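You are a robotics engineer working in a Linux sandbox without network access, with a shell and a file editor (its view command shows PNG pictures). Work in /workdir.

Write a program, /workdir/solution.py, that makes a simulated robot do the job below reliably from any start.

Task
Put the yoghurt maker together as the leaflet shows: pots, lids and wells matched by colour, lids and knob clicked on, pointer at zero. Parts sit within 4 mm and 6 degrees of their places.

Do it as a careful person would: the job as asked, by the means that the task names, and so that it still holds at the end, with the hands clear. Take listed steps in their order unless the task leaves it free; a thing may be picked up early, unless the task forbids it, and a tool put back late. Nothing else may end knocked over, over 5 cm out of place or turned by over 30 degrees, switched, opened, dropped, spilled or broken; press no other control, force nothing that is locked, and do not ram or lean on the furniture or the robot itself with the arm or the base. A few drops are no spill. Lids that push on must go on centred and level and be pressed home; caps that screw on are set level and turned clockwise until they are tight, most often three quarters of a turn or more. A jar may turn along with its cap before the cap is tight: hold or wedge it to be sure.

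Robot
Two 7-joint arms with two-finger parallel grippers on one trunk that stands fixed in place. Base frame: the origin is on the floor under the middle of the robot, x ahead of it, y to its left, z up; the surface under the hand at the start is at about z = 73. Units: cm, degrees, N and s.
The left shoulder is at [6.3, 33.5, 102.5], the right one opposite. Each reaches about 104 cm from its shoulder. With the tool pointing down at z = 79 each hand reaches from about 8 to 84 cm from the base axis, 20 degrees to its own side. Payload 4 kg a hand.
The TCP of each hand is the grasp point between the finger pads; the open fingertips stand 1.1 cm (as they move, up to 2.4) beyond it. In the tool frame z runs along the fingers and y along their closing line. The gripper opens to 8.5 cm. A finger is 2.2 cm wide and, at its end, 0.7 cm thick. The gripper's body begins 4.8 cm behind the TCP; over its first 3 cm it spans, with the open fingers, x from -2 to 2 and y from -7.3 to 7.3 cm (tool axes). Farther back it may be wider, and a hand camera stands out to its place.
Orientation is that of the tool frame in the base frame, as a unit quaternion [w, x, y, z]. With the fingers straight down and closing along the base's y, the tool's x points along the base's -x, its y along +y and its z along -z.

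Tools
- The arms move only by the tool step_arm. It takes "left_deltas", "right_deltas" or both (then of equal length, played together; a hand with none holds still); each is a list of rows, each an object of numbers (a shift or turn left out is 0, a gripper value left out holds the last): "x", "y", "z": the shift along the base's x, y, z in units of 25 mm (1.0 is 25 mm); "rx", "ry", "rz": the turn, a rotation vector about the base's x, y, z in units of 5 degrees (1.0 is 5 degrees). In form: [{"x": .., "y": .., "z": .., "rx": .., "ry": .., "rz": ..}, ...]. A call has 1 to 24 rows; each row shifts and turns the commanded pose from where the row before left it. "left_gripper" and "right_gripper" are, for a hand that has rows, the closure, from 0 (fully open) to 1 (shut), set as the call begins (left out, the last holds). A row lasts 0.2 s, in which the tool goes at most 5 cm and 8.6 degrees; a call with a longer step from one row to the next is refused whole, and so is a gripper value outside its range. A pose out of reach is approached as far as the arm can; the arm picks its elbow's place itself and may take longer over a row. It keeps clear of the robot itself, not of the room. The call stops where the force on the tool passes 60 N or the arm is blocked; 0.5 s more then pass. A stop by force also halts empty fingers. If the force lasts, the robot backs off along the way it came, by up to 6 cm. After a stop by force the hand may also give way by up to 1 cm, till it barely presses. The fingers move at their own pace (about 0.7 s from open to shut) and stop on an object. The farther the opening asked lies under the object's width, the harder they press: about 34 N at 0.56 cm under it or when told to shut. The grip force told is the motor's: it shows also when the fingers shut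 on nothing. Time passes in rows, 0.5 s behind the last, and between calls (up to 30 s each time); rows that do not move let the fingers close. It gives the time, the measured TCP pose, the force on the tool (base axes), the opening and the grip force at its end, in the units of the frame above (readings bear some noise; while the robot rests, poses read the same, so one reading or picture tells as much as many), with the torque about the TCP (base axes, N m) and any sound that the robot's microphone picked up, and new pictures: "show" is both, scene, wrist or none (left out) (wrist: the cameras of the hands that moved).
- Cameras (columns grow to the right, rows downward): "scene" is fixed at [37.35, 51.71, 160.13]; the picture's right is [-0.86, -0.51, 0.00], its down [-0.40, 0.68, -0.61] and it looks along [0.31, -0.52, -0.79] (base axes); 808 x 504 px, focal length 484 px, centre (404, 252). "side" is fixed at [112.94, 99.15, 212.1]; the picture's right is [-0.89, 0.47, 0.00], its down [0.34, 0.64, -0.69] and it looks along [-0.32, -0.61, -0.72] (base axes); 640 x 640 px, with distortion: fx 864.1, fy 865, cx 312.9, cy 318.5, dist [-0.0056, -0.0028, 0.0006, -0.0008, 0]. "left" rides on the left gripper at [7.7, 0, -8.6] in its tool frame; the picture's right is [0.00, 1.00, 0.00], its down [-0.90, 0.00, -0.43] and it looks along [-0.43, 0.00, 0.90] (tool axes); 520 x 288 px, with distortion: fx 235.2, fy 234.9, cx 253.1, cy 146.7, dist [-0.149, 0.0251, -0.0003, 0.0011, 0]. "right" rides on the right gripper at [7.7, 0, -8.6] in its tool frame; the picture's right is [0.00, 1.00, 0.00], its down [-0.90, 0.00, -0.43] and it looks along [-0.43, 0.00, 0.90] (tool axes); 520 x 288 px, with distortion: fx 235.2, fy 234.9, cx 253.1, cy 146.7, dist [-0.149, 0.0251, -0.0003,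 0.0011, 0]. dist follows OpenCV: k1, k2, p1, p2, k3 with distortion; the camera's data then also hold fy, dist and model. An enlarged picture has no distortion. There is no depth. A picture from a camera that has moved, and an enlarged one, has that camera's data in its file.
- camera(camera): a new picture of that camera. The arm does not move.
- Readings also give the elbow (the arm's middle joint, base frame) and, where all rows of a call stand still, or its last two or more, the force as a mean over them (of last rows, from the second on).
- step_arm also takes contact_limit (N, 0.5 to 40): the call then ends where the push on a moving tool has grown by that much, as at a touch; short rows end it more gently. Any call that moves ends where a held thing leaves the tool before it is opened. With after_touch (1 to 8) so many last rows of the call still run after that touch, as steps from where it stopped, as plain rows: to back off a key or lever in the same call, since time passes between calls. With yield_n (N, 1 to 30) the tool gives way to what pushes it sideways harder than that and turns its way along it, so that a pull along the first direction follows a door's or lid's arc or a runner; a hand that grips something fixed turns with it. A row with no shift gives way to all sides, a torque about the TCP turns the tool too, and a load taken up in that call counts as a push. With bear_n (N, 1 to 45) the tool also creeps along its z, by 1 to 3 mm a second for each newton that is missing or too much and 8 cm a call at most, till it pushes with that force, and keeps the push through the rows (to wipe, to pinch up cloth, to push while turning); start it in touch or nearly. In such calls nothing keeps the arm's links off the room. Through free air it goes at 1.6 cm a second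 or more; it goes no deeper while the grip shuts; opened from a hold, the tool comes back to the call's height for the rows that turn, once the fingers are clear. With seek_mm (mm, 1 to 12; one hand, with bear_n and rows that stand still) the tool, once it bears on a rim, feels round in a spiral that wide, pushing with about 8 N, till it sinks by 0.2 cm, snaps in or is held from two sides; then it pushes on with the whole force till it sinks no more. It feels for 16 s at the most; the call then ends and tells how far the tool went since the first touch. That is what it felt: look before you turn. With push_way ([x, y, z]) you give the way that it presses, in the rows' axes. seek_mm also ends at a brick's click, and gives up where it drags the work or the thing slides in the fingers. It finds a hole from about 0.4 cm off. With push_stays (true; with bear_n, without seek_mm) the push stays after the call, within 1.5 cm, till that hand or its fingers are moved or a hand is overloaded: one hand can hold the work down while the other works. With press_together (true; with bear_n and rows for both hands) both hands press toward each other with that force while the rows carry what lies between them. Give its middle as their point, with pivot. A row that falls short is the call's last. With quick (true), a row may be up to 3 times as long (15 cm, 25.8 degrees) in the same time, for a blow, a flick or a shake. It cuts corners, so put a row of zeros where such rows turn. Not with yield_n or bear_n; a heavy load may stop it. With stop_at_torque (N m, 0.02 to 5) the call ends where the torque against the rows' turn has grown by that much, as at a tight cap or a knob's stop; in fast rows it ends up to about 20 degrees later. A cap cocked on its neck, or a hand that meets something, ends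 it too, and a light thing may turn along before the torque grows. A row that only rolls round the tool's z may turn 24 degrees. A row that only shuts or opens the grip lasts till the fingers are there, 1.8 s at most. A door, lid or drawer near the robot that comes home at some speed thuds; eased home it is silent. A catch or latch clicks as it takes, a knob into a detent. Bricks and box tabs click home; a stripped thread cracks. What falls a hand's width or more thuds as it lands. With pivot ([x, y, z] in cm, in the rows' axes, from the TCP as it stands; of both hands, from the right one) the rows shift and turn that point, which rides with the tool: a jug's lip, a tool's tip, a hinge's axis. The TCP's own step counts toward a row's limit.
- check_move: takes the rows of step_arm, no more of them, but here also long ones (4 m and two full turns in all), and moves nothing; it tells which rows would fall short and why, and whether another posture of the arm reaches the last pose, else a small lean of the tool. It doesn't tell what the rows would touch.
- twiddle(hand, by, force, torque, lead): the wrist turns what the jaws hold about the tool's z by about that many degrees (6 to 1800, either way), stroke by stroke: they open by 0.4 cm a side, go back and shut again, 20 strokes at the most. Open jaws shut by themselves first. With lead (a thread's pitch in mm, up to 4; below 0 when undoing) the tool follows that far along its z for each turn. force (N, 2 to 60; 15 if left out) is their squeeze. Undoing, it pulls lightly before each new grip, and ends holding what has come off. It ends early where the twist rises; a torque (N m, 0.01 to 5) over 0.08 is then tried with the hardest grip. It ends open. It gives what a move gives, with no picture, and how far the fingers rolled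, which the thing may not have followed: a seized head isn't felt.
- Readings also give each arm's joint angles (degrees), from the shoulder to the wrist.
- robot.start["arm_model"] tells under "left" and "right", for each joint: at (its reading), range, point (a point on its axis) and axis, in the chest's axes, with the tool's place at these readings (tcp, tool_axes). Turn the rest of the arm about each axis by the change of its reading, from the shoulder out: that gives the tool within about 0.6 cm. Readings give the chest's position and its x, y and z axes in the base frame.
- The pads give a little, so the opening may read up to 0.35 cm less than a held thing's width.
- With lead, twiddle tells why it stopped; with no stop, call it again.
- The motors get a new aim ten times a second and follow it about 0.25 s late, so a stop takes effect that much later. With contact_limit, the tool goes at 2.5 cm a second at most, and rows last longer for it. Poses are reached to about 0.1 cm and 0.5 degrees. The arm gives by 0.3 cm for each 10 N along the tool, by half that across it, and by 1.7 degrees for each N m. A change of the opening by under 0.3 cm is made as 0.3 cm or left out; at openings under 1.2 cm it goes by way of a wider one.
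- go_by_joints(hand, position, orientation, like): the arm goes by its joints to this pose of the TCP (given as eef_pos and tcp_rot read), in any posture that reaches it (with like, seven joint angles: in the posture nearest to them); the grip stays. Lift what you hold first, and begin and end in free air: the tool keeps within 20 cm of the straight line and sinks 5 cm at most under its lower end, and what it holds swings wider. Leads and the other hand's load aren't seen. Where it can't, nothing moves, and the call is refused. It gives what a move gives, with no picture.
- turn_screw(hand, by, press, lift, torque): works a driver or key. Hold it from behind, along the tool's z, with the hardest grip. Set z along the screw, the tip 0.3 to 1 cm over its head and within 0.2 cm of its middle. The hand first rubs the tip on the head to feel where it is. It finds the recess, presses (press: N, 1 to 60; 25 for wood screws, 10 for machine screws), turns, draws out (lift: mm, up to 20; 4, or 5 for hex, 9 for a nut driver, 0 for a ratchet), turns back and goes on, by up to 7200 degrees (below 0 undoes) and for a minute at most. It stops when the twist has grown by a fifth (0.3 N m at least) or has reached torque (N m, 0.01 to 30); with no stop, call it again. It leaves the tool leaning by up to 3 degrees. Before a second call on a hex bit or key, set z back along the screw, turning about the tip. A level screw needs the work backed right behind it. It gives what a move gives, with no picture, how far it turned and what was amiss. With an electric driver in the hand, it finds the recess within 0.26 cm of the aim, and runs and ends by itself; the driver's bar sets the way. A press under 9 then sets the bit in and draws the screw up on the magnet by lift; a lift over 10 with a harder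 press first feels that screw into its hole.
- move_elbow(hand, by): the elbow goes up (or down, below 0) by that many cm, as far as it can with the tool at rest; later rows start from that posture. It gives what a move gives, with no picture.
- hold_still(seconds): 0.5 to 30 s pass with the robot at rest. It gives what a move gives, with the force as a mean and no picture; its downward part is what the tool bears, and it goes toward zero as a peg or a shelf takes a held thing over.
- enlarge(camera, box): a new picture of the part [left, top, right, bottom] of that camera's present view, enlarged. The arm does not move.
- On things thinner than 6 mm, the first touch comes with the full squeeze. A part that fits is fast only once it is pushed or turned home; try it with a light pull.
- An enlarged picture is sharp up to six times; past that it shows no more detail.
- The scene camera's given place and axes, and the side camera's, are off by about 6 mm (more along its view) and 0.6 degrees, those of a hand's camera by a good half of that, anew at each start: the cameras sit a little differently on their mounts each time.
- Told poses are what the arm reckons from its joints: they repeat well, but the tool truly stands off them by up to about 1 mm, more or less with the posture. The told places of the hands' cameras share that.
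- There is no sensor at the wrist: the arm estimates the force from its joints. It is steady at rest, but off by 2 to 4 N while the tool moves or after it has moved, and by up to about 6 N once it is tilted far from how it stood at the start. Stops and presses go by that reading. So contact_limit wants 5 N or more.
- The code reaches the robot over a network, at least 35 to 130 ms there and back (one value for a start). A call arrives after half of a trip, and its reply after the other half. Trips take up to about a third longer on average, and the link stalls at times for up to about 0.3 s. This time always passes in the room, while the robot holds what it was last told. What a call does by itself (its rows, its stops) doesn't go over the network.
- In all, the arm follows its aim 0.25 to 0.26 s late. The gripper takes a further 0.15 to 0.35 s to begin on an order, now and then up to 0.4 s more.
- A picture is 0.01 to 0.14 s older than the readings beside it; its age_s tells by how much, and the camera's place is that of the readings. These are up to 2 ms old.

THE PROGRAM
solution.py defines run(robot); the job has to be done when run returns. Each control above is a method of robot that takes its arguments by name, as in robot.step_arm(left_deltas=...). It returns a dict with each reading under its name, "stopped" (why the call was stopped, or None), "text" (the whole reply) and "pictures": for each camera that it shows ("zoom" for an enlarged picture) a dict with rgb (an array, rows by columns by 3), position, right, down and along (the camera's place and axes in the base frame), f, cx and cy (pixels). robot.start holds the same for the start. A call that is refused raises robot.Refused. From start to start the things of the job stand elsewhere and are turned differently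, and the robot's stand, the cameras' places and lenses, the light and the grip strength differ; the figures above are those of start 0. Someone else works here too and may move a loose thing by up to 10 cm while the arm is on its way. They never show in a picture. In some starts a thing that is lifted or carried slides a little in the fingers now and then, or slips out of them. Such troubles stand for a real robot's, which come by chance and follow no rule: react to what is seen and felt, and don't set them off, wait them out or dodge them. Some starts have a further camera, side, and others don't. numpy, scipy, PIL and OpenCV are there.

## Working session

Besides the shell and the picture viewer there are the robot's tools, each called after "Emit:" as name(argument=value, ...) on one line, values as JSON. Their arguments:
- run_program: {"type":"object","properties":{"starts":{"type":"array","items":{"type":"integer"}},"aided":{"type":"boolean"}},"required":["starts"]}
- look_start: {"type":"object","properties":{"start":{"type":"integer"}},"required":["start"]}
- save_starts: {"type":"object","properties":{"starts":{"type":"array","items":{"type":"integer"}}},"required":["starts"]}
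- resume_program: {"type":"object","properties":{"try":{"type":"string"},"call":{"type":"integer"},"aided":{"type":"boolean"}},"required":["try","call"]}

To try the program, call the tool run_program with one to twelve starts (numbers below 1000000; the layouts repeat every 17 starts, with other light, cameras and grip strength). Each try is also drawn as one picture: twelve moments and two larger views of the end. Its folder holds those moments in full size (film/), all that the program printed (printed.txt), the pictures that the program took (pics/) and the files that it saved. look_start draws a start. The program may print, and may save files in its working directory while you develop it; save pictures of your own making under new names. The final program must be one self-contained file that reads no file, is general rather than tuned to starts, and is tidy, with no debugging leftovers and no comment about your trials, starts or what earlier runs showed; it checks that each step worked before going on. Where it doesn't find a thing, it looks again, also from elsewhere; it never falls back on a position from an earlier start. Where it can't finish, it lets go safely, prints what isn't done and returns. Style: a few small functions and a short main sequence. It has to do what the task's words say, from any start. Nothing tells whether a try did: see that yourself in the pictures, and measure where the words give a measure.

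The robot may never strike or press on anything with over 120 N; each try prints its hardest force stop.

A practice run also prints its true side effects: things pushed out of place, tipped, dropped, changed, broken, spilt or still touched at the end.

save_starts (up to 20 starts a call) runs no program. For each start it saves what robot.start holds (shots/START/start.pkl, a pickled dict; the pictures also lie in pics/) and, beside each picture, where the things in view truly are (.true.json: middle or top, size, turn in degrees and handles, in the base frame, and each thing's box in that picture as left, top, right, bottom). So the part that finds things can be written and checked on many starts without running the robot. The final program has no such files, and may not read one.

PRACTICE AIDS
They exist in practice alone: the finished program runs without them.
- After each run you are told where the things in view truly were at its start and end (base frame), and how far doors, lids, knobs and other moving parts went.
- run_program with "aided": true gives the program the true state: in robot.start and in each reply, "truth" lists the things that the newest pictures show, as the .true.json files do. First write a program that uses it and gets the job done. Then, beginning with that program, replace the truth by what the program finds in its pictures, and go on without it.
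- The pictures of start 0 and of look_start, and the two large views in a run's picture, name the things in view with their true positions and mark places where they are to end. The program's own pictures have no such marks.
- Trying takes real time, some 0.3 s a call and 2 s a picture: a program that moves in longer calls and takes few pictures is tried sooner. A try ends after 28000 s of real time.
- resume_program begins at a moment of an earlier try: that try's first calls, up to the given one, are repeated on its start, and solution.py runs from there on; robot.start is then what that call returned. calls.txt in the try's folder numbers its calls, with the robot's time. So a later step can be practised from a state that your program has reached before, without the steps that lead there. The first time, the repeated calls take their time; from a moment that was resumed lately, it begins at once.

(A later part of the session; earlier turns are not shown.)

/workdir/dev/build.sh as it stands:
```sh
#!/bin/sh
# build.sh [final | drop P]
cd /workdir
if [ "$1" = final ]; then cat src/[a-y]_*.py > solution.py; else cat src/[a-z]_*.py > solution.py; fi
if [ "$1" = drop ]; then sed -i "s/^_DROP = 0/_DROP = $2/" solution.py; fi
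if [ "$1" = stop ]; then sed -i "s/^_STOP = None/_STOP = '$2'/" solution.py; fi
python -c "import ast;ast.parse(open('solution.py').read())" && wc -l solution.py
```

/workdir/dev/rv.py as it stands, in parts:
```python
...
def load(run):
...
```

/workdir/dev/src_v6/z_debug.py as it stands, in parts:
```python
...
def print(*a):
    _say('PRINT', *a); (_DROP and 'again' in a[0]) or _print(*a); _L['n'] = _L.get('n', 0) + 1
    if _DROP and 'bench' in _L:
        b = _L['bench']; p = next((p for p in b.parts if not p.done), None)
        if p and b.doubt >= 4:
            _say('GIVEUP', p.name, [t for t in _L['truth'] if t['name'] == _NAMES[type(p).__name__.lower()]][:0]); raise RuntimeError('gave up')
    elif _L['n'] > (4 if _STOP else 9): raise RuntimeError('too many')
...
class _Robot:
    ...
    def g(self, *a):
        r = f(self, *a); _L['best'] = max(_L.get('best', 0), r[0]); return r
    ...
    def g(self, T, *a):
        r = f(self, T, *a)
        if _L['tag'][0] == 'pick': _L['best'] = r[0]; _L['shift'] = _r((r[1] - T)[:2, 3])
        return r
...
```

```bash
cd /workdir; dev/build.sh; python - <<'E'
import pickle,glob,numpy as np,cv2
rows=[]
for d in sorted(glob.glob('shots/*/start.pkl'),key=lambda s:int(s.split('/')[1])):
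    s=pickle.load(open(d,'rb')); i=int(d.split('/')[1]); r=[i]
    for h in ('left','right'):
        im=s['pictures'][h]['rgb'].astype(np.float32); g=im.mean(2)
        noise=np.median(np.abs(g-cv2.GaussianBlur(g,(0,0),1)))
        top=im.reshape(-1,3)[np.argsort(im.min(2).ravel())[-6000:]].mean(0)
        r+=[g.mean(),(im.max(2)>250).mean()*100,noise*10,top[0]/top[2]*100,s['pictures'][h]['f']]
    rows.append(r)
A=np.array(rows); np.set_printoptions(linewidth=200,suppress=True,precision=0)
for k,n in enumerate(['mean','sat%','noise','R/B','f']*2,1):
    o=np.argsort(A[:,k]); print(n,'low',[(int(A[j,0]),round(A[j,k])) for j in o[:4]],'high',[(int(A[j,0]),round(A[j,k])) for j in o[-4:]])
ids=[int(A[j,0]) for j in [*np.argsort(A[:,1]+A[:,6])[:4],*np.argsort(A[:,2]+A[:,7])[-4:],*np.argsort(A[:,4]+A[:,9])[[0,1,-2,-1]]]]
print(ids)
T=[]
for i in ids:
    s=pickle.load(open(f'shots/{i}/start.pkl','rb')); im=s['pictures']['left']['rgb'][...,::-1].copy(); cv2.putText(im,str(i),(5,25),0,.9,(0,0,255),2); T.append(cv2.resize(im,(390,216)))
cv2.imwrite('/tmp/extremes.png',np.vstack([np.hstack(T[k:k+4]) for k in (0,4,8)]))
E
```

```text
1248 solution.py
mean low [(0, 107), (256, 108), (237, 108), (255, 109)] high [(251, 159), (228, 159), (16, 161), (203, 165)]
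sat% low [(11, 0), (8, 0), (227, 0), (216, 0)] high [(208, 18), (240, 20), (251, 22), (203, 22)]
noise low [(8, 7), (11, 7), (80265, 7), (218, 7)] high [(15, 17), (255, 17), (600272, 17), (243, 17)]
R/B low [(209, 89), (246, 95), (206, 96), (237, 96)] high [(234, 112), (241, 112), (236, 112), (211, 113)]
f low [(0, 235), (1, 235), (2, 235), (3, 235)] high [(800274, 235), (900275, 235), (950276, 235), (999277, 235)]
mean low [(232, 104), (209, 109), (100267, 113), (207, 113)] high [(228, 161), (9, 166), (212, 167), (60263, 169)]
sat% low [(209, 0), (204, 0), (239, 0), (238, 0)] high [(60263, 17), (9, 18), (20259, 20), (212, 24)]
noise low [(700273, 6), (100267, 6), (11, 6), (226, 6)] high [(96, 15), (229, 15), (13, 15), (500271, 16)]
R/B low [(210, 95), (250, 97), (209, 98), (13, 98)] high [(20259, 113), (225, 114), (7, 118), (206, 119)]
f low [(0, 235), (1, 235), (2, 235), (3, 235)] high [(800274, 235), (900275, 235), (950276, 235), (999277, 235)]
[256, 0, 209, 207, 228, 9, 20259, 212, 209, 250, 300269, 7]
```

View /tmp/extremes.png

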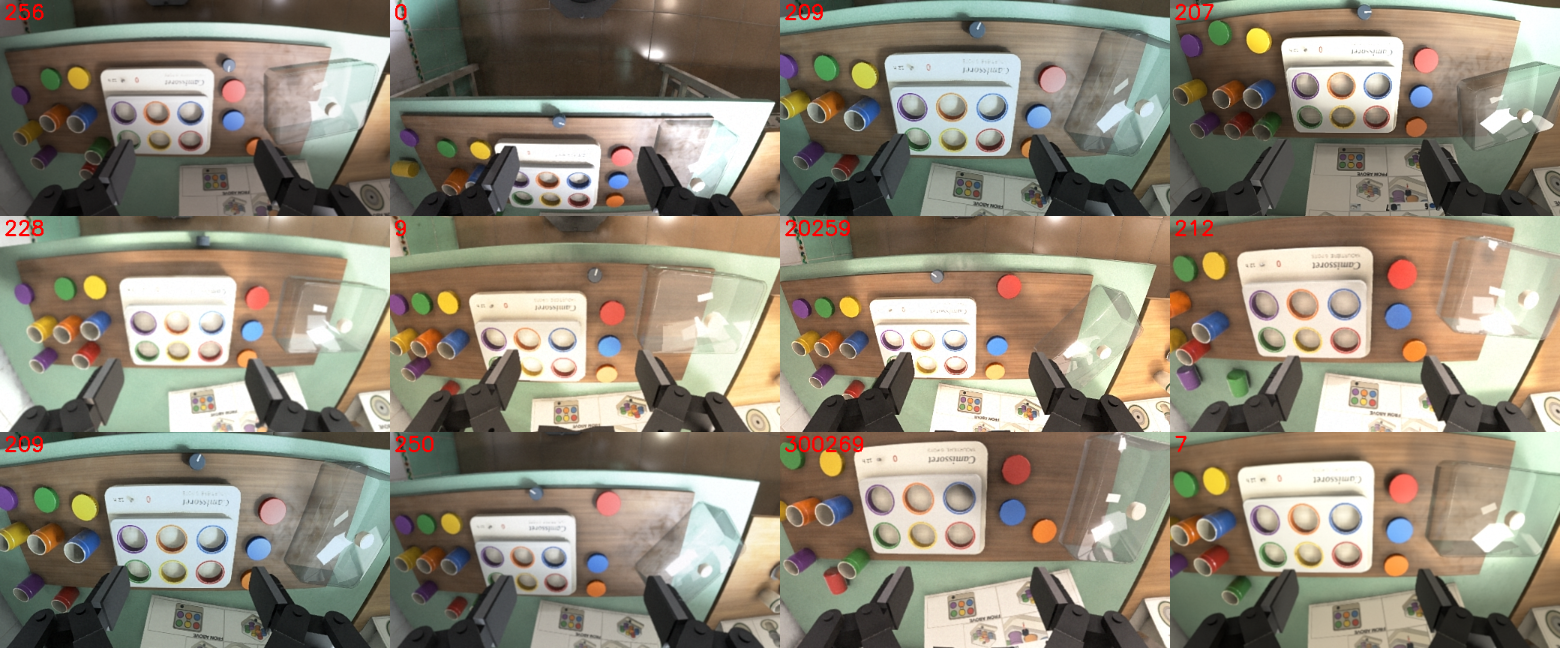

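Emit:
run_program(starts=[96,245,20259,500271,209,203,212,228,251,206,207,60263])

```text
start 96: the program ran to its end; ended at 1007 s after 717 calls; force stops 0; side effects: none; picture: runs/039_start96/film.png
truly, at the start (base frame, cm): yoghurt pot middle [64.8, -28.9, 77.9], turned 60.0 degrees; yoghurt pot middle [48.8, -49.5, 75.7], turned 176.0 degrees; yoghurt pot middle [60.3, -18.4, 77.9], turned -91.0 degrees; yoghurt pot middle [53.3, -18.9, 77.9], turned -94.0 degrees; yoghurt pot middle [52.6, -28.7, 77.9], turned 39.0 degrees; yoghurt pot middle [60.5, -36.5, 77.9], turned -90.0 degrees; clear cover middle [44.2, 38.6, 79.7], turned 86.0 degrees; pot lid middle [40.7, 21.1, 75.2], turned -180.0 degrees; pot lid middle [44.8, -19.6, 75.2], turned 94.0 degrees; pot lid middle [41.5, -28.0, 75.2], turned -90.0 degrees; pot lid middle [53.3, 19.7, 75.2], turned -90.0 degrees; pot lid middle [62.2, 19.7, 75.2], turned -90.0 degrees; pot lid middle [38.5, -42.4, 75.2], turned 61.0 degrees; timer knob middle [35.8, 14.3, 75.4], turned 100.0 degrees; yoghurt maker base middle [51.1, 0.5, 76.7], turned -90.0 degrees; yoghurt maker board middle [50.0, 0.5, 73.7], turned -90.0 degrees
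truly, at the end (base frame, cm): yoghurt pot middle [57.4, 8.5, 80.5], turned 89.0 degrees; yoghurt pot middle [57.4, 0.6, 80.5], turned -174.0 degrees; yoghurt pot middle [57.5, -7.4, 80.5], turned -78.0 degrees; yoghurt pot middle [49.6, 8.5, 80.5], turned -79.0 degrees; yoghurt pot middle [49.6, 0.5, 80.5], turned 33.0 degrees; yoghurt pot middle [49.7, -7.4, 80.5], turned -74.0 degrees; clear cover middle [53.4, 0.5, 82.3], turned 90.0 degrees; pot lid middle [57.4, 8.5, 83.5], turned -180.0 degrees; pot lid middle [57.4, 0.6, 83.5], turned 121.0 degrees; pot lid middle [57.5, -7.4, 83.5], turned -56.0 degrees; pot lid middle [49.6, 8.5, 83.5], turned -89.0 degrees; pot lid middle [49.6, 0.5, 83.5], turned -92.0 degrees; pot lid middle [49.7, -7.4, 83.5], turned 122.0 degrees; timer knob middle [41.9, -7.0, 78.1], turned -90.0 degrees
green pot: it slipped out of the fingers; looking again
orange pot: it slipped out of the fingers; looking again
The yoghurt maker is put together.

start 245: the program ran to its end; ended at 951 s after 658 calls; force stops 0; side effects: none; picture: runs/039_start245/film.png
truly, at the start (base frame, cm): yoghurt pot middle [64.5, -20.1, 77.9], turned -171.0 degrees; yoghurt pot middle [56.5, -31.5, 77.9], turned -90.0 degrees; yoghurt pot middle [74.9, -17.6, 76.4], turned -177.0 degrees; yoghurt pot middle [55.4, -14.9, 77.9], turned -31.0 degrees; yoghurt pot middle [56.5, -23.0, 77.9], turned -90.0 degrees; yoghurt pot middle [67.0, -35.7, 77.9], turned -145.0 degrees; clear cover middle [52.7, 43.6, 79.7], turned 89.0 degrees; pot lid middle [49.4, 24.7, 75.2], turned -90.0 degrees; pot lid middle [46.5, -14.5, 75.2], turned -90.0 degrees; pot lid middle [46.5, -23.0, 75.2], turned -90.0 degrees; pot lid middle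 [58.3, 24.7, 75.2], turned -90.0 degrees; pot lid middle [67.2, 24.7, 75.2], turned -90.0 degrees; pot lid middle [47.3, -36.9, 75.2], turned 127.0 degrees; timer knob middle [36.7, 11.2, 74.5], turned -92.0 degrees; yoghurt maker base middle [56.1, 5.5, 76.7], turned -90.0 degrees; yoghurt maker board middle [55.0, 5.5, 73.7], turned -90.0 degrees
truly, at the end (base frame, cm): yoghurt pot middle [62.4, 13.5, 80.5], turned -141.0 degrees; yoghurt pot middle [62.5, 5.6, 80.5], turned -74.0 degrees; yoghurt pot middle [62.4, -2.4, 80.5], turned -175.0 degrees; yoghurt pot middle [54.5, 13.5, 80.5], turned -45.0 degrees; yoghurt pot middle [54.7, 5.4, 80.5], turned -107.0 degrees; yoghurt pot middle [54.7, -2.4, 80.5], turned -129.0 degrees; clear cover middle [58.4, 5.5, 82.3], turned 90.0 degrees; pot lid middle [62.4, 13.5, 83.5], turned -88.0 degrees; pot lid middle [62.5, 5.6, 83.5], turned -55.0 degrees; pot lid middle [62.4, -2.4, 83.5], turned -91.0 degrees; pot lid middle [54.5, 13.5, 83.5], turned 163.0 degrees; pot lid middle [54.7, 5.4, 83.5], turned -90.0 degrees; pot lid middle [54.7, -2.4, 83.5], turned 176.0 degrees; timer knob middle [46.9, -2.0, 78.1], turned -90.0 degrees
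green pot: it has moved; looking again
The yoghurt maker is put together.

start 20259: the program ran to its end; ended at 800 s after 553 calls; force stops 0; side effects: none; picture: runs/039_start20259/film.png
truly, at the start (base frame, cm): yoghurt pot middle [81.8, -33.0, 76.4], turned 147.0 degrees; yoghurt pot middle [61.5, -41.5, 77.9], turned -90.0 degrees; yoghurt pot middle [79.2, -22.4, 76.4], turned -68.0 degrees; yoghurt pot middle [61.5, -24.5, 77.9], turned -90.0 degrees; yoghurt pot middle [61.5, -33.0, 77.9], turned -90.0 degrees; yoghurt pot middle [74.3, -41.6, 77.9], turned -46.0 degrees; clear cover middle [60.2, 39.4, 79.6], turned -41.0 degrees; pot lid middle [46.9, 16.5, 75.2], turned 101.0 degrees; pot lid middle [51.5, -24.5, 75.2], turned -90.0 degrees; pot lid middle [51.5, -33.0, 75.2], turned -90.0 degrees; pot lid middle [63.3, 14.7, 75.2], turned -90.0 degrees; pot lid middle [72.2, 14.7, 75.2], turned -90.0 degrees; pot lid middle [51.5, -41.5, 75.2], turned -90.0 degrees; timer knob middle [44.4, -0.2, 75.4], turned 52.0 degrees; yoghurt maker base middle [61.1, -4.5, 76.7], turned -90.0 degrees; yoghurt maker board middle [60.0, -4.5, 73.7], turned -90.0 degrees
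truly, at the end (base frame, cm): yoghurt pot middle [67.5, 3.5, 80.5], turned -153.0 degrees; yoghurt pot middle [67.4, -4.5, 80.5], turned 16.0 degrees; yoghurt pot middle [67.4, -12.5, 80.5], turned -23.0 degrees; yoghurt pot middle [59.6, 3.4, 80.5], turned -46.0 degrees; yoghurt pot middle [59.6, -4.5, 80.5], turned 0.0 degrees; yoghurt pot middle [59.7, -12.5, 80.5], turned -31.0 degrees; clear cover middle [63.5, -4.6, 82.3], turned -90.0 degrees; pot lid middle [67.5, 3.5, 83.5], turned 88.0 degrees; pot lid middle [67.4, -4.5, 83.5], turned -58.0 degrees; pot lid middle [67.4, -12.5, 83.5], turned 0.0 degrees; pot lid middle [59.6, 3.4, 83.5], turned -91.0 degrees; pot lid middle [59.6, -4.5, 83.5], turned -90.0 degrees; pot lid middle [59.7, -12.5, 83.5], turned -26.0 degrees; timer knob middle [51.9, -12.0, 78.1], turned -90.0 degrees
The yoghurt maker is put together.

start 500271: the program ran to its end; ended at 904 s after 602 calls; force stops 0; side effects: none; picture: runs/039_start500271/film.png
truly, at the start (base frame, cm): yoghurt pot middle [81.8, -33.0, 76.4], turned 147.0 degrees; yoghurt pot middle [61.5, -41.5, 77.9], turned -90.0 degrees; yoghurt pot middle [79.2, -22.4, 76.4], turned -68.0 degrees; yoghurt pot middle [61.5, -24.5, 77.9], turned -90.0 degrees; yoghurt pot middle [61.5, -33.0, 77.9], turned -90.0 degrees; yoghurt pot middle [74.3, -41.6, 77.9], turned -46.0 degrees; clear cover middle [60.2, 39.4, 79.6], turned -41.0 degrees; pot lid middle [46.9, 16.5, 75.2], turned 101.0 degrees; pot lid middle [51.5, -24.5, 75.2], turned -90.0 degrees; pot lid middle [51.5, -33.0, 75.2], turned -90.0 degrees; pot lid middle [63.3, 14.7, 75.2], turned -90.0 degrees; pot lid middle [72.2, 14.7, 75.2], turned -90.0 degrees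; pot lid middle [51.5, -41.5, 75.2], turned -90.0 degrees; timer knob middle [44.4, -0.2, 75.4], turned 52.0 degrees; yoghurt maker base middle [61.1, -4.5, 76.7], turned -90.0 degrees; yoghurt maker board middle [60.0, -4.5, 73.7], turned -90.0 degrees
truly, at the end (base frame, cm): yoghurt pot middle [67.5, 3.5, 80.5], turned -151.0 degrees; yoghurt pot middle [67.5, -4.5, 80.5], turned 0.0 degrees; yoghurt pot middle [67.5, -12.4, 80.5], turned -22.0 degrees; yoghurt pot middle [59.6, 3.4, 80.5], turned -45.0 degrees; yoghurt pot middle [59.6, -4.5, 80.5], turned 0.0 degrees; yoghurt pot middle [59.7, -12.6, 80.5], turned -31.0 degrees; clear cover middle [63.5, -4.5, 82.3], turned -90.0 degrees; pot lid middle [67.5, 3.5, 83.5], turned 86.0 degrees; pot lid middle [67.5, -4.5, 83.5], turned -57.0 degrees; pot lid middle [67.5, -12.4, 83.5], turned 4.0 degrees; pot lid middle [59.6, 3.4, 83.5], turned -90.0 degrees; pot lid middle [59.6, -4.5, 83.5], turned -90.0 degrees; pot lid middle [59.7, -12.6, 83.5], turned -29.0 degrees; timer knob middle [51.9, -12.0, 78.1], turned -90.0 degrees
cover: it does not go into its seat; looking again
The yoghurt maker is put together.

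start 209: the program ran to its end; ended at 826 s after 567 calls; force stops 0; side effects: none; picture: runs/039_start209/film.png
truly, at the start (base frame, cm): yoghurt pot middle [79.2, -21.4, 76.4], turned -12.0 degrees; yoghurt pot middle [59.2, -29.1, 77.9], turned -90.0 degrees; yoghurt pot middle [79.8, -7.2, 76.9], turned 123.0 degrees; yoghurt pot middle [61.5, -9.5, 77.9], turned -90.0 degrees; yoghurt pot middle [59.8, -18.6, 77.9], turned 85.0 degrees; yoghurt pot middle [74.9, -31.2, 77.9], turned 5.0 degrees; clear cover middle [57.0, 47.6, 79.7], turned -10.0 degrees; pot lid middle [54.5, 31.3, 75.2], turned -93.0 degrees; pot lid middle [53.6, -8.5, 75.2], turned 115.0 degrees; pot lid middle [51.5, -18.0, 75.2], turned -90.0 degrees; pot lid middle [63.3, 29.7, 75.2], turned -90.0 degrees; pot lid middle [72.2, 29.7, 75.2], turned -90.0 degrees; pot lid middle [50.5, -30.0, 75.2], turned 50.0 degrees; timer knob middle [45.2, 15.3, 75.4], turned -26.0 degrees; yoghurt maker base middle [61.1, 10.5, 76.7], turned -90.0 degrees; yoghurt maker board middle [60.0, 10.5, 73.7], turned -90.0 degrees
truly, at the end (base frame, cm): yoghurt pot middle [67.4, 18.6, 80.5], turned 78.0 degrees; yoghurt pot middle [67.4, 10.5, 80.5], turned 28.0 degrees; yoghurt pot middle [67.5, 2.5, 80.5], turned 93.0 degrees; yoghurt pot middle [59.6, 18.5, 80.5], turned -90.0 degrees; yoghurt pot middle [59.5, 10.5, 80.5], turned 101.0 degrees; yoghurt pot middle [59.7, 2.6, 80.5], turned 30.0 degrees; clear cover middle [63.4, 10.6, 82.3], turned -90.0 degrees; pot lid middle [67.4, 18.6, 83.5], turned -167.0 degrees; pot lid middle [67.4, 10.5, 83.5], turned 131.0 degrees; pot lid middle [67.5, 2.5, 83.5], turned -90.0 degrees; pot lid middle [59.6, 18.5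, 83.5], turned 164.0 degrees; pot lid middle [59.5, 10.5, 83.5], turned -164.0 degrees; pot lid middle [59.7, 2.6, 83.5], turned 95.0 degrees; timer knob middle [51.9, 3.0, 78.1], turned -89.0 degrees; yoghurt maker base middle [61.1, 10.5, 76.7], turned -90.0 degrees
The yoghurt maker is put together.

start 203: the program ran to its end; ended at 854 s after 589 calls; force stops 0; side effects: none; picture: runs/039_start203/film.png
truly, at the start (base frame, cm): yoghurt pot middle [69.8, -27.7, 77.0], turned -127.0 degrees; yoghurt pot middle [51.5, -31.5, 77.9], turned -90.0 degrees; yoghurt pot middle [60.9, -18.1, 77.9], turned 140.0 degrees; yoghurt pot middle [51.5, -14.5, 77.9], turned -90.0 degrees; yoghurt pot middle [51.5, -23.0, 77.9], turned -90.0 degrees; yoghurt pot middle [61.7, -37.4, 77.9], turned 15.0 degrees; clear cover middle [50.1, 47.2, 79.7], turned 38.0 degrees; pot lid middle [44.8, 27.0, 75.2], turned 99.0 degrees; pot lid middle [41.5, -14.5, 75.2], turned -90.0 degrees; pot lid middle [41.5, -23.0, 75.2], turned -90.0 degrees; pot lid middle [53.3, 24.7, 75.2], turned -90.0 degrees; pot lid middle [63.9, 26.8, 75.2], turned -125.0 degrees; pot lid middle [42.5, -36.7, 75.2], turned -160.0 degrees; timer knob middle [34.6, 21.9, 75.4], turned 85.0 degrees; yoghurt maker base middle [51.1, 5.5, 76.7], turned -90.0 degrees; yoghurt maker board middle [50.0, 5.5, 73.7], turned -90.0 degrees
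truly, at the end (base frame, cm): yoghurt pot middle [57.5, 13.5, 80.5], turned -57.0 degrees; yoghurt pot middle [57.5, 5.5, 80.5], turned -75.0 degrees; yoghurt pot middle [57.5, -2.5, 80.5], turned 155.0 degrees; yoghurt pot middle [49.7, 13.5, 80.5], turned -75.0 degrees; yoghurt pot middle [49.7, 5.5, 80.5], turned -90.0 degrees; yoghurt pot middle [49.6, -2.5, 80.5], turned 45.0 degrees; clear cover middle [53.6, 5.5, 82.3], turned -90.0 degrees; pot lid middle [57.5, 13.5, 83.5], turned 8.0 degrees; pot lid middle [57.5, 5.5, 83.5], turned -74.0 degrees; pot lid middle [57.5, -2.5, 83.5], turned -27.0 degrees; pot lid middle [49.7, 13.5, 83.5], turned -88.0 degrees; pot lid middle [49.7, 5.5, 83.5], turned -139.0 degrees; pot lid middle [49.6, -2.5, 83.5], turned -131.0 degrees; timer knob middle [41.9, -2.0, 78.1], turned -91.0 degrees
red lid: it has moved; looking again
The yoghurt maker is put together.

start 212: the program ran to its end; ended at 1077 s after 710 calls; force stops 0; side effects: none; picture: runs/039_start212/film.png
truly, at the start (base frame, cm): yoghurt pot middle [66.5, -26.6, 77.9], turned -104.0 degrees; yoghurt pot middle [64.3, -34.3, 77.9], turned -98.0 degrees; yoghurt pot middle [79.0, -18.9, 75.7], turned -98.0 degrees; yoghurt pot middle [59.7, -18.0, 77.9], turned 5.0 degrees; yoghurt pot middle [54.1, -27.9, 77.9], turned -2.0 degrees; yoghurt pot middle [78.5, -37.1, 75.7], turned 87.0 degrees; clear cover middle [51.2, 46.6, 79.7], turned 85.0 degrees; pot lid middle [49.4, 24.7, 75.2], turned -90.0 degrees; pot lid middle [46.5, -14.5, 75.2], turned -90.0 degrees; pot lid middle [46.5, -23.0, 75.2], turned -90.0 degrees; pot lid middle [58.3, 24.7, 75.2], turned -90.0 degrees; pot lid middle [67.1, 29.5, 75.2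], turned -156.0 degrees; pot lid middle [48.2, -36.4, 75.2], turned 18.0 degrees; timer knob middle [36.7, 20.0, 74.5], turned -90.0 degrees; yoghurt maker base middle [56.1, 5.5, 76.7], turned -90.0 degrees; yoghurt maker board middle [55.0, 5.5, 73.7], turned -90.0 degrees
truly, at the end (base frame, cm): yoghurt pot middle [62.5, 13.5, 80.5], turned -59.0 degrees; yoghurt pot middle [62.5, 5.5, 80.5], turned -68.0 degrees; yoghurt pot middle [62.5, -2.5, 80.5], turned -104.0 degrees; yoghurt pot middle [54.7, 13.5, 80.5], turned 51.0 degrees; yoghurt pot middle [54.7, 5.5, 80.5], turned 28.0 degrees; yoghurt pot middle [54.7, -2.4, 80.5], turned -149.0 degrees; clear cover middle [58.5, 5.5, 82.3], turned 91.0 degrees; pot lid middle [62.5, 13.5, 83.5], turned -93.0 degrees; pot lid middle [62.5, 5.5, 83.5], turned -153.0 degrees; pot lid middle [62.5, -2.5, 83.5], turned 3.0 degrees; pot lid middle [54.7, 13.5, 83.5], turned 163.0 degrees; pot lid middle [54.7, 5.5, 83.5], turned 160.0 degrees; pot lid middle [54.7, -2.4, 83.5], turned 65.0 degrees; timer knob middle [46.9, -2.0, 78.1], turned -89.0 degrees
The yoghurt maker is put together.

start 228: the program ran to its end; ended at 886 s after 618 calls; force stops 0; side effects: none; picture: runs/039_start228/film.png
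truly, at the start (base frame, cm): yoghurt pot middle [64.5, -20.1, 77.9], turned -171.0 degrees; yoghurt pot middle [56.5, -31.5, 77.9], turned -90.0 degrees; yoghurt pot middle [74.9, -17.6, 76.4], turned -177.0 degrees; yoghurt pot middle [55.4, -14.9, 77.9], turned -31.0 degrees; yoghurt pot middle [56.5, -23.0, 77.9], turned -90.0 degrees; yoghurt pot middle [67.0, -35.7, 77.9], turned -145.0 degrees; clear cover middle [52.7, 43.6, 79.7], turned 89.0 degrees; pot lid middle [49.4, 24.7, 75.2], turned -90.0 degrees; pot lid middle [46.5, -14.5, 75.2], turned -90.0 degrees; pot lid middle [46.5, -23.0, 75.2], turned -90.0 degrees; pot lid middle [58.3, 24.7, 75.2], turned -90.0 degrees; pot lid middle [67.2, 24.7, 75.2], turned -90.0 degrees; pot lid middle [47.3, -36.9, 75.2], turned 127.0 degrees; timer knob middle [36.7, 11.2, 74.5], turned -92.0 degrees; yoghurt maker base middle [56.1, 5.5, 76.7], turned -90.0 degrees; yoghurt maker board middle [55.0, 5.5, 73.7], turned -90.0 degrees
truly, at the end (base frame, cm): yoghurt pot middle [62.4, 13.5, 80.5], turned -140.0 degrees; yoghurt pot middle [62.4, 5.6, 80.5], turned -74.0 degrees; yoghurt pot middle [62.4, -2.4, 80.5], turned -162.0 degrees; yoghurt pot middle [54.5, 13.5, 80.5], turned 29.0 degrees; yoghurt pot middle [54.6, 5.5, 80.5], turned -104.0 degrees; yoghurt pot middle [54.7, -2.4, 80.5], turned -130.0 degrees; clear cover middle [58.5, 5.5, 82.3], turned 89.0 degrees; pot lid middle [62.4, 13.5, 83.5], turned -77.0 degrees; pot lid middle [62.4, 5.6, 83.5], turned 13.0 degrees; pot lid middle [62.4, -2.4, 83.5], turned -88.0 degrees; pot lid middle [54.5, 13.5, 83.5], turned 166.0 degrees; pot lid middle [54.6, 5.5, 83.5], turned -87.0 degrees; pot lid middle [54.7, -2.4, 83.5], turned 172.0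 degrees; timer knob middle [46.9, -2.0, 78.1], turned -89.0 degrees
The yoghurt maker is put together.

start 251: the program ran to its end; ended at 909 s after 563 calls; force stops 0; side effects: none; picture: runs/039_start251/film.png
truly, at the start (base frame, cm): yoghurt pot middle [70.9, -19.1, 77.9], turned 122.0 degrees; yoghurt pot middle [56.5, -31.5, 77.9], turned -90.0 degrees; yoghurt pot middle [74.7, -8.5, 77.0], turned 73.0 degrees; yoghurt pot middle [56.5, -14.5, 77.9], turned -90.0 degrees; yoghurt pot middle [56.7, -21.8, 77.9], turned -18.0 degrees; yoghurt pot middle [65.9, -34.3, 77.9], turned 117.0 degrees; clear cover middle [59.9, 38.5, 79.7], turned -178.0 degrees; pot lid middle [49.4, 24.7, 75.2], turned -90.0 degrees; pot lid middle [46.5, -14.5, 75.2], turned -90.0 degrees; pot lid middle [46.5, -23.0, 75.2], turned -90.0 degrees; pot lid middle [58.3, 24.7, 75.2], turned -90.0 degrees; pot lid middle [67.2, 24.7, 75.2], turned -90.0 degrees; pot lid middle [46.5, -31.5, 75.2], turned -90.0 degrees; timer knob middle [36.6, 15.7, 74.5], turned -91.0 degrees; yoghurt maker base middle [56.1, 5.5, 76.7], turned -90.0 degrees; yoghurt maker board middle [55.0, 5.5, 73.7], turned -90.0 degrees
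truly, at the end (base frame, cm): yoghurt pot middle [70.9, -19.1, 77.9], turned 122.0 degrees; yoghurt pot middle [56.5, -31.5, 77.9], turned -90.0 degrees; yoghurt pot middle [75.5, -10.7, 75.7], turned 173.0 degrees; yoghurt pot middle [56.5, -14.5, 77.9], turned -90.0 degrees; yoghurt pot middle [56.7, -21.8, 77.9], turned -18.0 degrees; yoghurt pot middle [65.9, -34.3, 77.9], turned 117.0 degrees; clear cover middle [59.9, 38.5, 79.7], turned -178.0 degrees; pot lid middle [49.4, 24.7, 75.2], turned -90.0 degrees; pot lid middle [46.5, -14.5, 75.2], turned -90.0 degrees; pot lid middle [46.5, -23.0, 75.2], turned -90.0 degrees; pot lid middle [58.3, 24.7, 75.2], turned -90.0 degrees; pot lid middle [67.2, 24.7, 75.2], turned -90.0 degrees; pot lid middle [46.5, -31.5, 75.2], turned -90.0 degrees; timer knob middle [36.6, 15.7, 74.5], turned -91.0 degrees; yoghurt maker base middle [56.1, 5.5, 76.7], turned -90.0 degrees; yoghurt maker board middle [55.0, 5.5, 73.7], turned -90.0 degrees
green pot: it slipped out of the fingers; looking again
green pot: the fingers find no room around it; looking again
green pot: the fingers find no room around it; looking again
green pot: the fingers find no room around it; looking again
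green pot: the fingers find no room around it; looking again
green pot: the fingers find no room around it; looking again
green pot: the fingers find no room around it; looking again
green pot: the fingers find no room around it; looking again
green pot: the fingers find no room around it; looking again
green pot: the fingers find no room around it; looking again
any')
                                        ^^^^^^^^^^^^^^^^^^^^^^^^^^^^^^
RuntimeError: too many

start 206: the program ran to its end; ended at 953 s after 672 calls; force stops 0; side effects: none; picture: runs/039_start206/film.png
truly, at the start (base frame, cm): yoghurt pot middle [62.7, -38.6, 77.9], turned -123.0 degrees; yoghurt pot middle [50.2, -51.4, 77.9], turned 33.0 degrees; yoghurt pot middle [60.5, -29.5, 77.9], turned -90.0 degrees; yoghurt pot middle [51.5, -29.5, 77.9], turned -90.0 degrees; yoghurt pot middle [51.5, -38.0, 77.9], turned -90.0 degrees; yoghurt pot middle [64.2, -46.8, 77.9], turned -98.0 degrees; clear cover middle [45.4, 26.4, 79.7], turned 15.0 degrees; pot lid middle [44.4, 9.7, 75.2], turned -90.0 degrees; pot lid middle [43.8, -29.1, 75.2], turned 2.0 degrees; pot lid middle [41.5, -38.0, 75.2], turned -90.0 degrees; pot lid middle [53.3, 9.7, 75.2], turned -90.0 degrees; pot lid middle [62.2, 9.7, 75.2], turned -90.0 degrees; pot lid middle [41.5, -46.5, 75.2], turned -90.0 degrees; timer knob middle [35.3, -5.0, 75.4], turned -8.0 degrees; yoghurt maker base middle [51.1, -9.5, 76.7], turned -90.0 degrees; yoghurt maker board middle [50.0, -9.5, 73.7], turned -90.0 degrees
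truly, at the end (base frame, cm): yoghurt pot middle [57.5, -1.5, 80.5], turned -32.0 degrees; yoghurt pot middle [57.5, -9.5, 80.5], turned 93.0 degrees; yoghurt pot middle [57.5, -17.5, 80.5], turned -45.0 degrees; yoghurt pot middle [49.6, -1.5, 80.5], turned -45.0 degrees; yoghurt pot middle [49.6, -9.6, 80.5], turned -1.0 degrees; yoghurt pot middle [49.6, -17.6, 80.5], turned -68.0 degrees; clear cover middle [53.6, -9.6, 82.3], turned -90.0 degrees; pot lid middle [57.5, -1.5, 83.5], turned -91.0 degrees; pot lid middle [57.5, -9.5, 83.5], turned 32.0 degrees; pot lid middle [57.5, -17.5, 83.5], turned -13.0 degrees; pot lid middle [49.6, -1.5, 83.5], turned -106.0 degrees; pot lid middle [49.6, -9.6, 83.5], turned -91.0 degrees; pot lid middle [49.6, -17.6, 83.5], turned -30.0 degrees; timer knob middle [41.9, -17.0, 78.1], turned -90.0 degrees; yoghurt maker base middle [51.1, -9.5, 76.7], turned -90.0 degrees; yoghurt maker board middle [50.0, -9.5, 73.7], turned -90.0 degrees
green lid: it has moved; looking again
green lid: the fingers find no room around it; looking again
green lid: the fingers find no room around it; looking again
The yoghurt maker is put together.

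start 207: the program ran to its end; ended at 775 s after 546 calls; force stops 0; side effects: none; picture: runs/039_start207/film.png
truly, at the start (base frame, cm): yoghurt pot middle [60.5, -23.0, 77.9], turned -90.0 degrees; yoghurt pot middle [50.6, -35.6, 77.9], turned 93.0 degrees; yoghurt pot middle [60.5, -14.5, 77.9], turned -90.0 degrees; yoghurt pot middle [51.5, -14.5, 77.9], turned -90.0 degrees; yoghurt pot middle [51.5, -23.0, 77.9], turned -90.0 degrees; yoghurt pot middle [60.7, -34.8, 77.9], turned -143.0 degrees; clear cover middle [54.3, 48.3, 79.7], turned 106.0 degrees; pot lid middle [44.4, 24.7, 75.2], turned -90.0 degrees; pot lid middle [39.5, -13.7, 75.2], turned 50.0 degrees; pot lid middle [36.9, -23.8, 75.2], turned 33.0 degrees; pot lid middle [53.3, 24.7, 75.2], turned -90.0 degrees; pot lid middle [62.2, 24.7, 75.2], turned -90.0 degrees; pot lid middle [39.1, -33.4, 75.2], turned -46.0 degrees; timer knob middle [34.5, 10.4, 75.4], turned -87.0 degrees; yoghurt maker base middle [51.1, 5.5, 76.7], turned -90.0 degrees; yoghurt maker board middle [50.0, 5.5, 73.7], turned -90.0 degrees
truly, at the end (base frame, cm): yoghurt pot middle [57.5, 13.5, 80.5], turned -60.0 degrees; yoghurt pot middle [57.5, 5.5, 80.5], turned 152.0 degrees; yoghurt pot middle [57.5, -2.5, 80.5], turned -105.0 degrees; yoghurt pot middle [49.6, 13.5, 80.5], turned -75.0 degrees; yoghurt pot middle [49.6, 5.5, 80.5], turned -90.0 degrees; yoghurt pot middle [49.6, -2.6, 80.5], turned -113.0 degrees; clear cover middle [53.5, 5.6, 82.3], turned 89.0 degrees; pot lid middle [57.5, 13.5, 83.5], turned -94.0 degrees; pot lid middle [57.5, 5.5, 83.5], turned 62.0 degrees; pot lid middle [57.5, -2.5, 83.5], turned 124.0 degrees; pot lid middle [49.6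, 13.5, 83.5], turned 163.0 degrees; pot lid middle [49.6, 5.5, 83.5], turned 180.0 degrees; pot lid middle [49.6, -2.6, 83.5], turned 0.0 degrees; timer knob middle [41.9, -2.0, 78.1], turned -90.0 degrees
The yoghurt maker is put together.

start 60263: the program ran to its end; ended at 971 s after 671 calls; force stops 0; side effects: none; picture: runs/039_start60263/film.png
truly, at the start (base frame, cm): yoghurt pot middle [73.2, -19.1, 75.7], turned 89.0 degrees; yoghurt pot middle [51.5, -29.8, 77.9], turned 19.0 degrees; yoghurt pot middle [65.2, -8.5, 77.9], turned 62.0 degrees; yoghurt pot middle [51.5, -9.5, 77.9], turned -90.0 degrees; yoghurt pot middle [51.5, -18.0, 77.9], turned -90.0 degrees; yoghurt pot middle [65.3, -26.5, 77.9], turned 179.0 degrees; clear cover middle [49.7, 51.8, 79.7], turned -5.0 degrees; pot lid middle [44.4, 29.7, 75.2], turned -90.0 degrees; pot lid middle [41.5, -9.5, 75.2], turned -90.0 degrees; pot lid middle [39.0, -20.1, 75.2], turned -107.0 degrees; pot lid middle [53.3, 29.7, 75.2], turned -90.0 degrees; pot lid middle [57.6, 37.6, 75.2], turned -179.0 degrees; pot lid middle [41.6, -29.9, 75.2], turned 15.0 degrees; timer knob middle [34.6, 29.7, 75.4], turned -61.0 degrees; yoghurt maker base middle [51.1, 10.5, 76.7], turned -90.0 degrees; yoghurt maker board middle [50.0, 10.5, 73.7], turned -90.0 degrees
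truly, at the end (base frame, cm): yoghurt pot middle [57.4, 18.5, 80.5], turned 105.0 degrees; yoghurt pot middle [57.3, 10.5, 80.5], turned 139.0 degrees; yoghurt pot middle [57.4, 2.5, 80.5], turned 62.0 degrees; yoghurt pot middle [49.5, 18.5, 80.5], turned -105.0 degrees; yoghurt pot middle [49.7, 10.5, 80.5], turned -91.0 degrees; yoghurt pot middle [49.6, 2.6, 80.5], turned -151.0 degrees; clear cover middle [53.6, 10.4, 82.3], turned -90.0 degrees; pot lid middle [57.4, 18.5, 83.5], turned -94.0 degrees; pot lid middle [57.3, 10.5, 83.5], turned -101.0 degrees; pot lid middle [57.4, 2.5, 83.5], turned -36.0 degrees; pot lid middle [49.5, 18.5, 83.5], turned 164.0 degrees; pot lid middle [49.7, 10.5, 83.5], turned -65.0 degrees; pot lid middle [49.6, 2.6, 83.5], turned 28.0 degrees; timer knob middle [41.9, 3.0, 78.1], turned -90.0 degrees; yoghurt maker base middle [51.1, 10.5, 76.7], turned -90.0 degrees; yoghurt maker board middle [50.0, 10.5, 73.7], turned -90.0 degrees
orange lid: it has moved; looking again
The yoghurt maker is put together.
```

```bash
cd /workdir/runs; cut -c1-190 039_start251/log.txt | grep -v '^\S* *\S* survey' | head -50; echo; grep -A22 'green lid: it has moved' 039_start206/log.txt | grep -v '] survey'| cut -c1-190; echo; grep -A40 -m1 'inspect cover' 039_start500271/log.txt | grep -v '] survey' | cut -c1-190
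```

```text
[ 86    88] learn_maker  maker [58.43, 5.56, 79.0] yaw 0.08 mounts [[0.33, 0.0, -0.57], [0.15, 0.14, -0.09]] best 0.00 cpu 1.9
[ 86    88] survey  green pot ([74.6, -8.4, 76.9], 20); yellow pot ([56.5, -31.5, 77.7], 2); red pot ([70.7, -18.9, 78.0], 0); green lid ([46.5, -22.9, 75.3], 1); yellow lid ([46.5, -14.4, 7
[ 93   118] inspect green pot at [74.7, -8.5, 77.0] tilt 19 seat  best 0.81 cpu 0.4
[ 93   118] plan green pot right direct lean [11.0, -1.0] yaw -5 cpu 0.2
[104   138] pick green pot at [74.7, -8.5, 77.0] tilt 19 w 5.28 shift [-0.09, 0.09] best 0.62 cpu 0.1
[105   140]       right {} [75.21, -8.52, 89.63] w 0.0 F [1.0, 1.0, -0.0] [] the held thing left the tool; the comman
[105   140] seat green pot RAISED Setback('it slipped out of the fingers') best 0.00
[105   140] PRINT green pot: it slipped out of the fingers; looking again
[145   198] inspect green pot at [75.6, -2.5, 75.5] tilt 91 seat  best 0.55 cpu 0.4
[145   198] PRINT green pot: the fingers find no room around it; looking again
[188   257] inspect green pot at [75.6, -2.4, 75.7] tilt 91 seat  best 0.55 cpu 0.4
[194   280]       right {'bear_n': 6} [75.35, -4.85, 76.32] w 0.0 F [2.0, 5.0, 7.0] [] 
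[195   281] drag green pot  best 0.00 cpu 0.0
[195   281] PRINT green pot: the fingers find no room around it; looking again
[237   343] inspect green pot at [74.2, -10.5, 75.6] tilt 92 seat  best 0.51 cpu 0.4
[242   359]       right {'contact_limit': 8} [73.33, -10.17, 80.59] w 0.0 F [1.0, -1.0, 2.0] [] the force on the tool changed by as much
[243   364]       right {'bear_n': 6} [77.74, -10.95, 80.7] w 0.0 F [2.0, 3.0, 5.0] [] 
[244   365] drag green pot  best 0.00 cpu 0.0
[244   365] PRINT green pot: the fingers find no room around it; looking again
[289   431] inspect green pot at [76.7, -10.8, 75.7] tilt 91 seat  best 0.57 cpu 0.4
[295   449]       right {'contact_limit': 8} [75.89, -10.45, 80.54] w 0.0 F [-0.0, -0.0, 1.0] [] the force on the tool changed by as much
[296   453]       right {'bear_n': 6} [80.28, -11.22, 80.75] w 0.0 F [2.0, 1.0, 6.0] [] 
[297   454] drag green pot  best 0.00 cpu 0.0
[297   454] PRINT green pot: the fingers find no room around it; looking again
[344   516] inspect green pot at [79.4, -11.2, 75.7] tilt 91 seat  best 0.58 cpu 0.4
[351   536]       right {'contact_limit': 8} [80.62, -11.35, 80.61] w 0.0 F [4.0, -2.0, 2.0] [] the force on the tool changed by as much
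[352   540]       right {'bear_n': 6} [75.9, -10.87, 80.6] w 0.0 F [-1.0, 3.0, 6.0] [] 
[353   542] drag green pot  best 0.00 cpu 0.0
[353   542] PRINT green pot: the fingers find no room around it; looking again
[391   600] inspect green pot at [74.6, -10.7, 75.7] tilt 91 seat  best 0.57 cpu 0.4
[401   624]       right {'contact_limit': 8} [74.08, -9.93, 80.71] w 0.0 F [0.0, -2.0, 0.0] [] the force on the tool changed by as much
[402   628]       right {'bear_n': 6} [77.38, -12.9, 80.68] w 0.0 F [0.0, 1.0, 5.0] [] 
[403   630] drag green pot  best 0.00 cpu 0.1
[403   630] PRINT green pot: the fingers find no room around it; looking again
[449   694] inspect green pot at [75.8, -10.8, 75.7] tilt 91 seat  best 0.57 cpu 0.4
[455   712]       right {'contact_limit': 8} [75.36, -9.26, 80.77] w 0.0 F [0.0, 1.0, 1.0] [] the force on the tool changed by as much
[456   716]       right {'bear_n': 6} [77.79, -12.87, 80.81] w 0.0 F [1.0, 2.0, 6.0] [] 
[457   718] drag green pot  best 0.00 cpu 0.0
[457   718] PRINT green pot: the fingers find no room around it; looking again
[504   791] inspect green pot at [76.8, -10.9, 75.7] tilt 91 seat  best 0.57 cpu 0.6
[509   806]       right {'contact_limit': 8} [76.5, -9.49, 80.73] w 0.0 F [-0.0, -1.0, -1.0] [] the force on the tool changed by as much
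[510   810]       right {'bear_n': 6} [78.85, -13.12, 80.87] w 0.0 F [1.0, 2.0, 6.0] [] 
[511   812] drag green pot  best 0.00 cpu 0.1
[511   812] PRINT green pot: the fingers find no room around it; looking again
[555   885] inspect green pot at [78.0, -10.9, 75.7] tilt 91 seat  best 0.58 cpu 0.7
[561   903]       right {'contact_limit': 8} [79.27, -11.11, 80.59] w 0.0 F [1.0, -1.0, 2.0] [] the force on the tool changed by as much
[562   907]       right {'bear_n': 6} [74.78, -10.72, 80.69] w 0.0 F [-2.0, 2.0, 5.0] [] 
[563   908] drag green pot  best 0.00 cpu 0.1
[563   908] PRINT green pot: the fingers find no room around it; looking again
[563   908] Traceback (most recent call last):

[192   264] PRINT green lid: it has moved; looking again
[235   318] inspect green lid at [44.6, -36.0, 75.2] tilt 0 seat  best 0.52 cpu 0.4
[235   318] PRINT green lid: the fingers find no room around it; looking again
[277   374] inspect green lid at [44.6, -36.0, 75.2] tilt 0 seat  best 0.49 cpu 0.3
[283   392]       right {'contact_limit': 8} [45.77, -35.21, 78.34] w 0.0 F [-2.0, -1.0, 4.0] [] the force on the tool changed by as much
[284   396]       right {'bear_n': 6} [41.82, -37.53, 78.34] w 0.0 F [1.0, -0.0, 7.0] [] 
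[285   398] drag green lid  best 0.00 cpu 0.1
[285   398] PRINT green lid: the fingers find no room around it; looking again
[326   455] inspect green lid at [41.9, -37.7, 75.2] tilt 0 seat  best 0.50 cpu 0.3
[326   455] plan green lid right direct lean [-10.0, -3.0] yaw 15 cpu 0.3
[333   469] pick green lid at [41.9, -37.7, 75.2] tilt 0 w 5.69 shift [0.0, -0.05] best 0.66 cpu 0.1
[340   479]       right {'contact_limit': 8} [57.35, -17.5, 85.47] w 5.69 F [0.0, -2.0, 5.0] [] the force on the tool changed by as much
[341   481]       right {'bear_n': 25} [57.45, -17.47, 85.18] w 5.69 F [-4.0, -5.0, 22.0] ['heard: snap'] 
[343   484] seat green lid [0.08, 0.04, -0.18] clicked True best 0.00 cpu 0.0
[353   494] inspect green lid at [57.4, -17.6, 83.5] tilt 0 seat [0.03, 0.01, -0.05] best 0.46 cpu 0.3
[358   499] inspect yellow lid at [43.8, -29.2, 75.2] tilt 0 seat  best 0.64 cpu 0.3
[358   499] plan yellow lid right direct lean [0.0, 0.0] yaw 29 cpu 0.3
[365   513] pick yellow lid at [43.8, -29.2, 75.2] tilt 0 w 5.69 shift [-0.01, -0.03] best 0.70 cpu 0.0
[370   521]       right {'contact_limit': 8} [57.42, -9.65, 85.14] w 5.69 F [0.0, -0.0, 3.0] [] the force on the tool changed by as much
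[371   523]       right {'bear_n': 25} [57.5, -9.58, 84.94] w 5.69 F [-5.0, -3.0, 22.0] [] 

[512   742] inspect cover at [60.5, 39.7, 79.5] tilt 3 seat  best 0.78 cpu 0.7
[512   742] plan cover left direct lean [12.0, 2.0] yaw 20 cpu 0.1
[519   754] pick cover at [60.5, 39.7, 79.5] tilt 3 w 3.2 shift [-0.05, 0.03] best 0.77 cpu 0.0
[526   766]       left {'contact_limit': 8} [63.38, -4.5, 90.41] w 3.16 F [1.0, -1.0, -2.0] [] the force on the tool changed by as much
[527   768]       left {'bear_n': 10} [63.46, -4.49, 90.4] w 3.16 F [-2.0, -2.0, 8.0] [] 
[528   785]       left {'bear_n': 10, 'seek_mm': 6} [63.58, -3.92, 90.31] w 3.12 F [-2.0, -1.0, 6.0] ['the left tool went since the first touch: [0.13, 0.58, -0.09]'] 
[529   802]       left {'bear_n': 10, 'seek_mm': 6} [63.45, -3.53, 90.23] w 3.16 F [-3.0, -8.0, 6.0] ['the left tool went since the first touch: [-0.14, 0.4, -0.09]'] 
[529   802] seat cover RAISED Setback('it does not go into its seat') best 0.00
[529   802] PRINT cover: it does not go into its seat; looking again
[534   814]       left {'contact_limit': 8} [59.46, 28.61, 85.82] w 3.16 F [1.0, -0.0, -0.0] [] the force on the tool changed by as much
[536   816] set_aside cover [-3.97, 33.04, -2.9] clicked False best 0.00 cpu 0.0
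[576   862] inspect cover at [59.6, 28.6, 79.6] tilt 0 seat  best 0.94 cpu 1.5
[576   862] plan cover left direct lean [9.0, -5.0] yaw -31 cpu 0.2
[583   875] pick cover at [59.6, 28.6, 79.6] tilt 0 w 3.12 shift [-0.04, 0.02] best 0.97 cpu 0.1
[589   887]       left {'contact_limit': 8} [63.31, -4.38, 88.52] w 3.12 F [1.0, -0.0, 0.0] [] the force on the tool changed by as much
[591   889] seat cover [-0.01, -0.04, -0.15] clicked False best 0.00 cpu 0.1
[598   896] inspect cover at [63.6, -4.5, 82.2] tilt 0 seat [0.03, -0.03, -0.12] best 0.93 cpu 1.0
[602   904] PRINT The yoghurt maker is put together.
```

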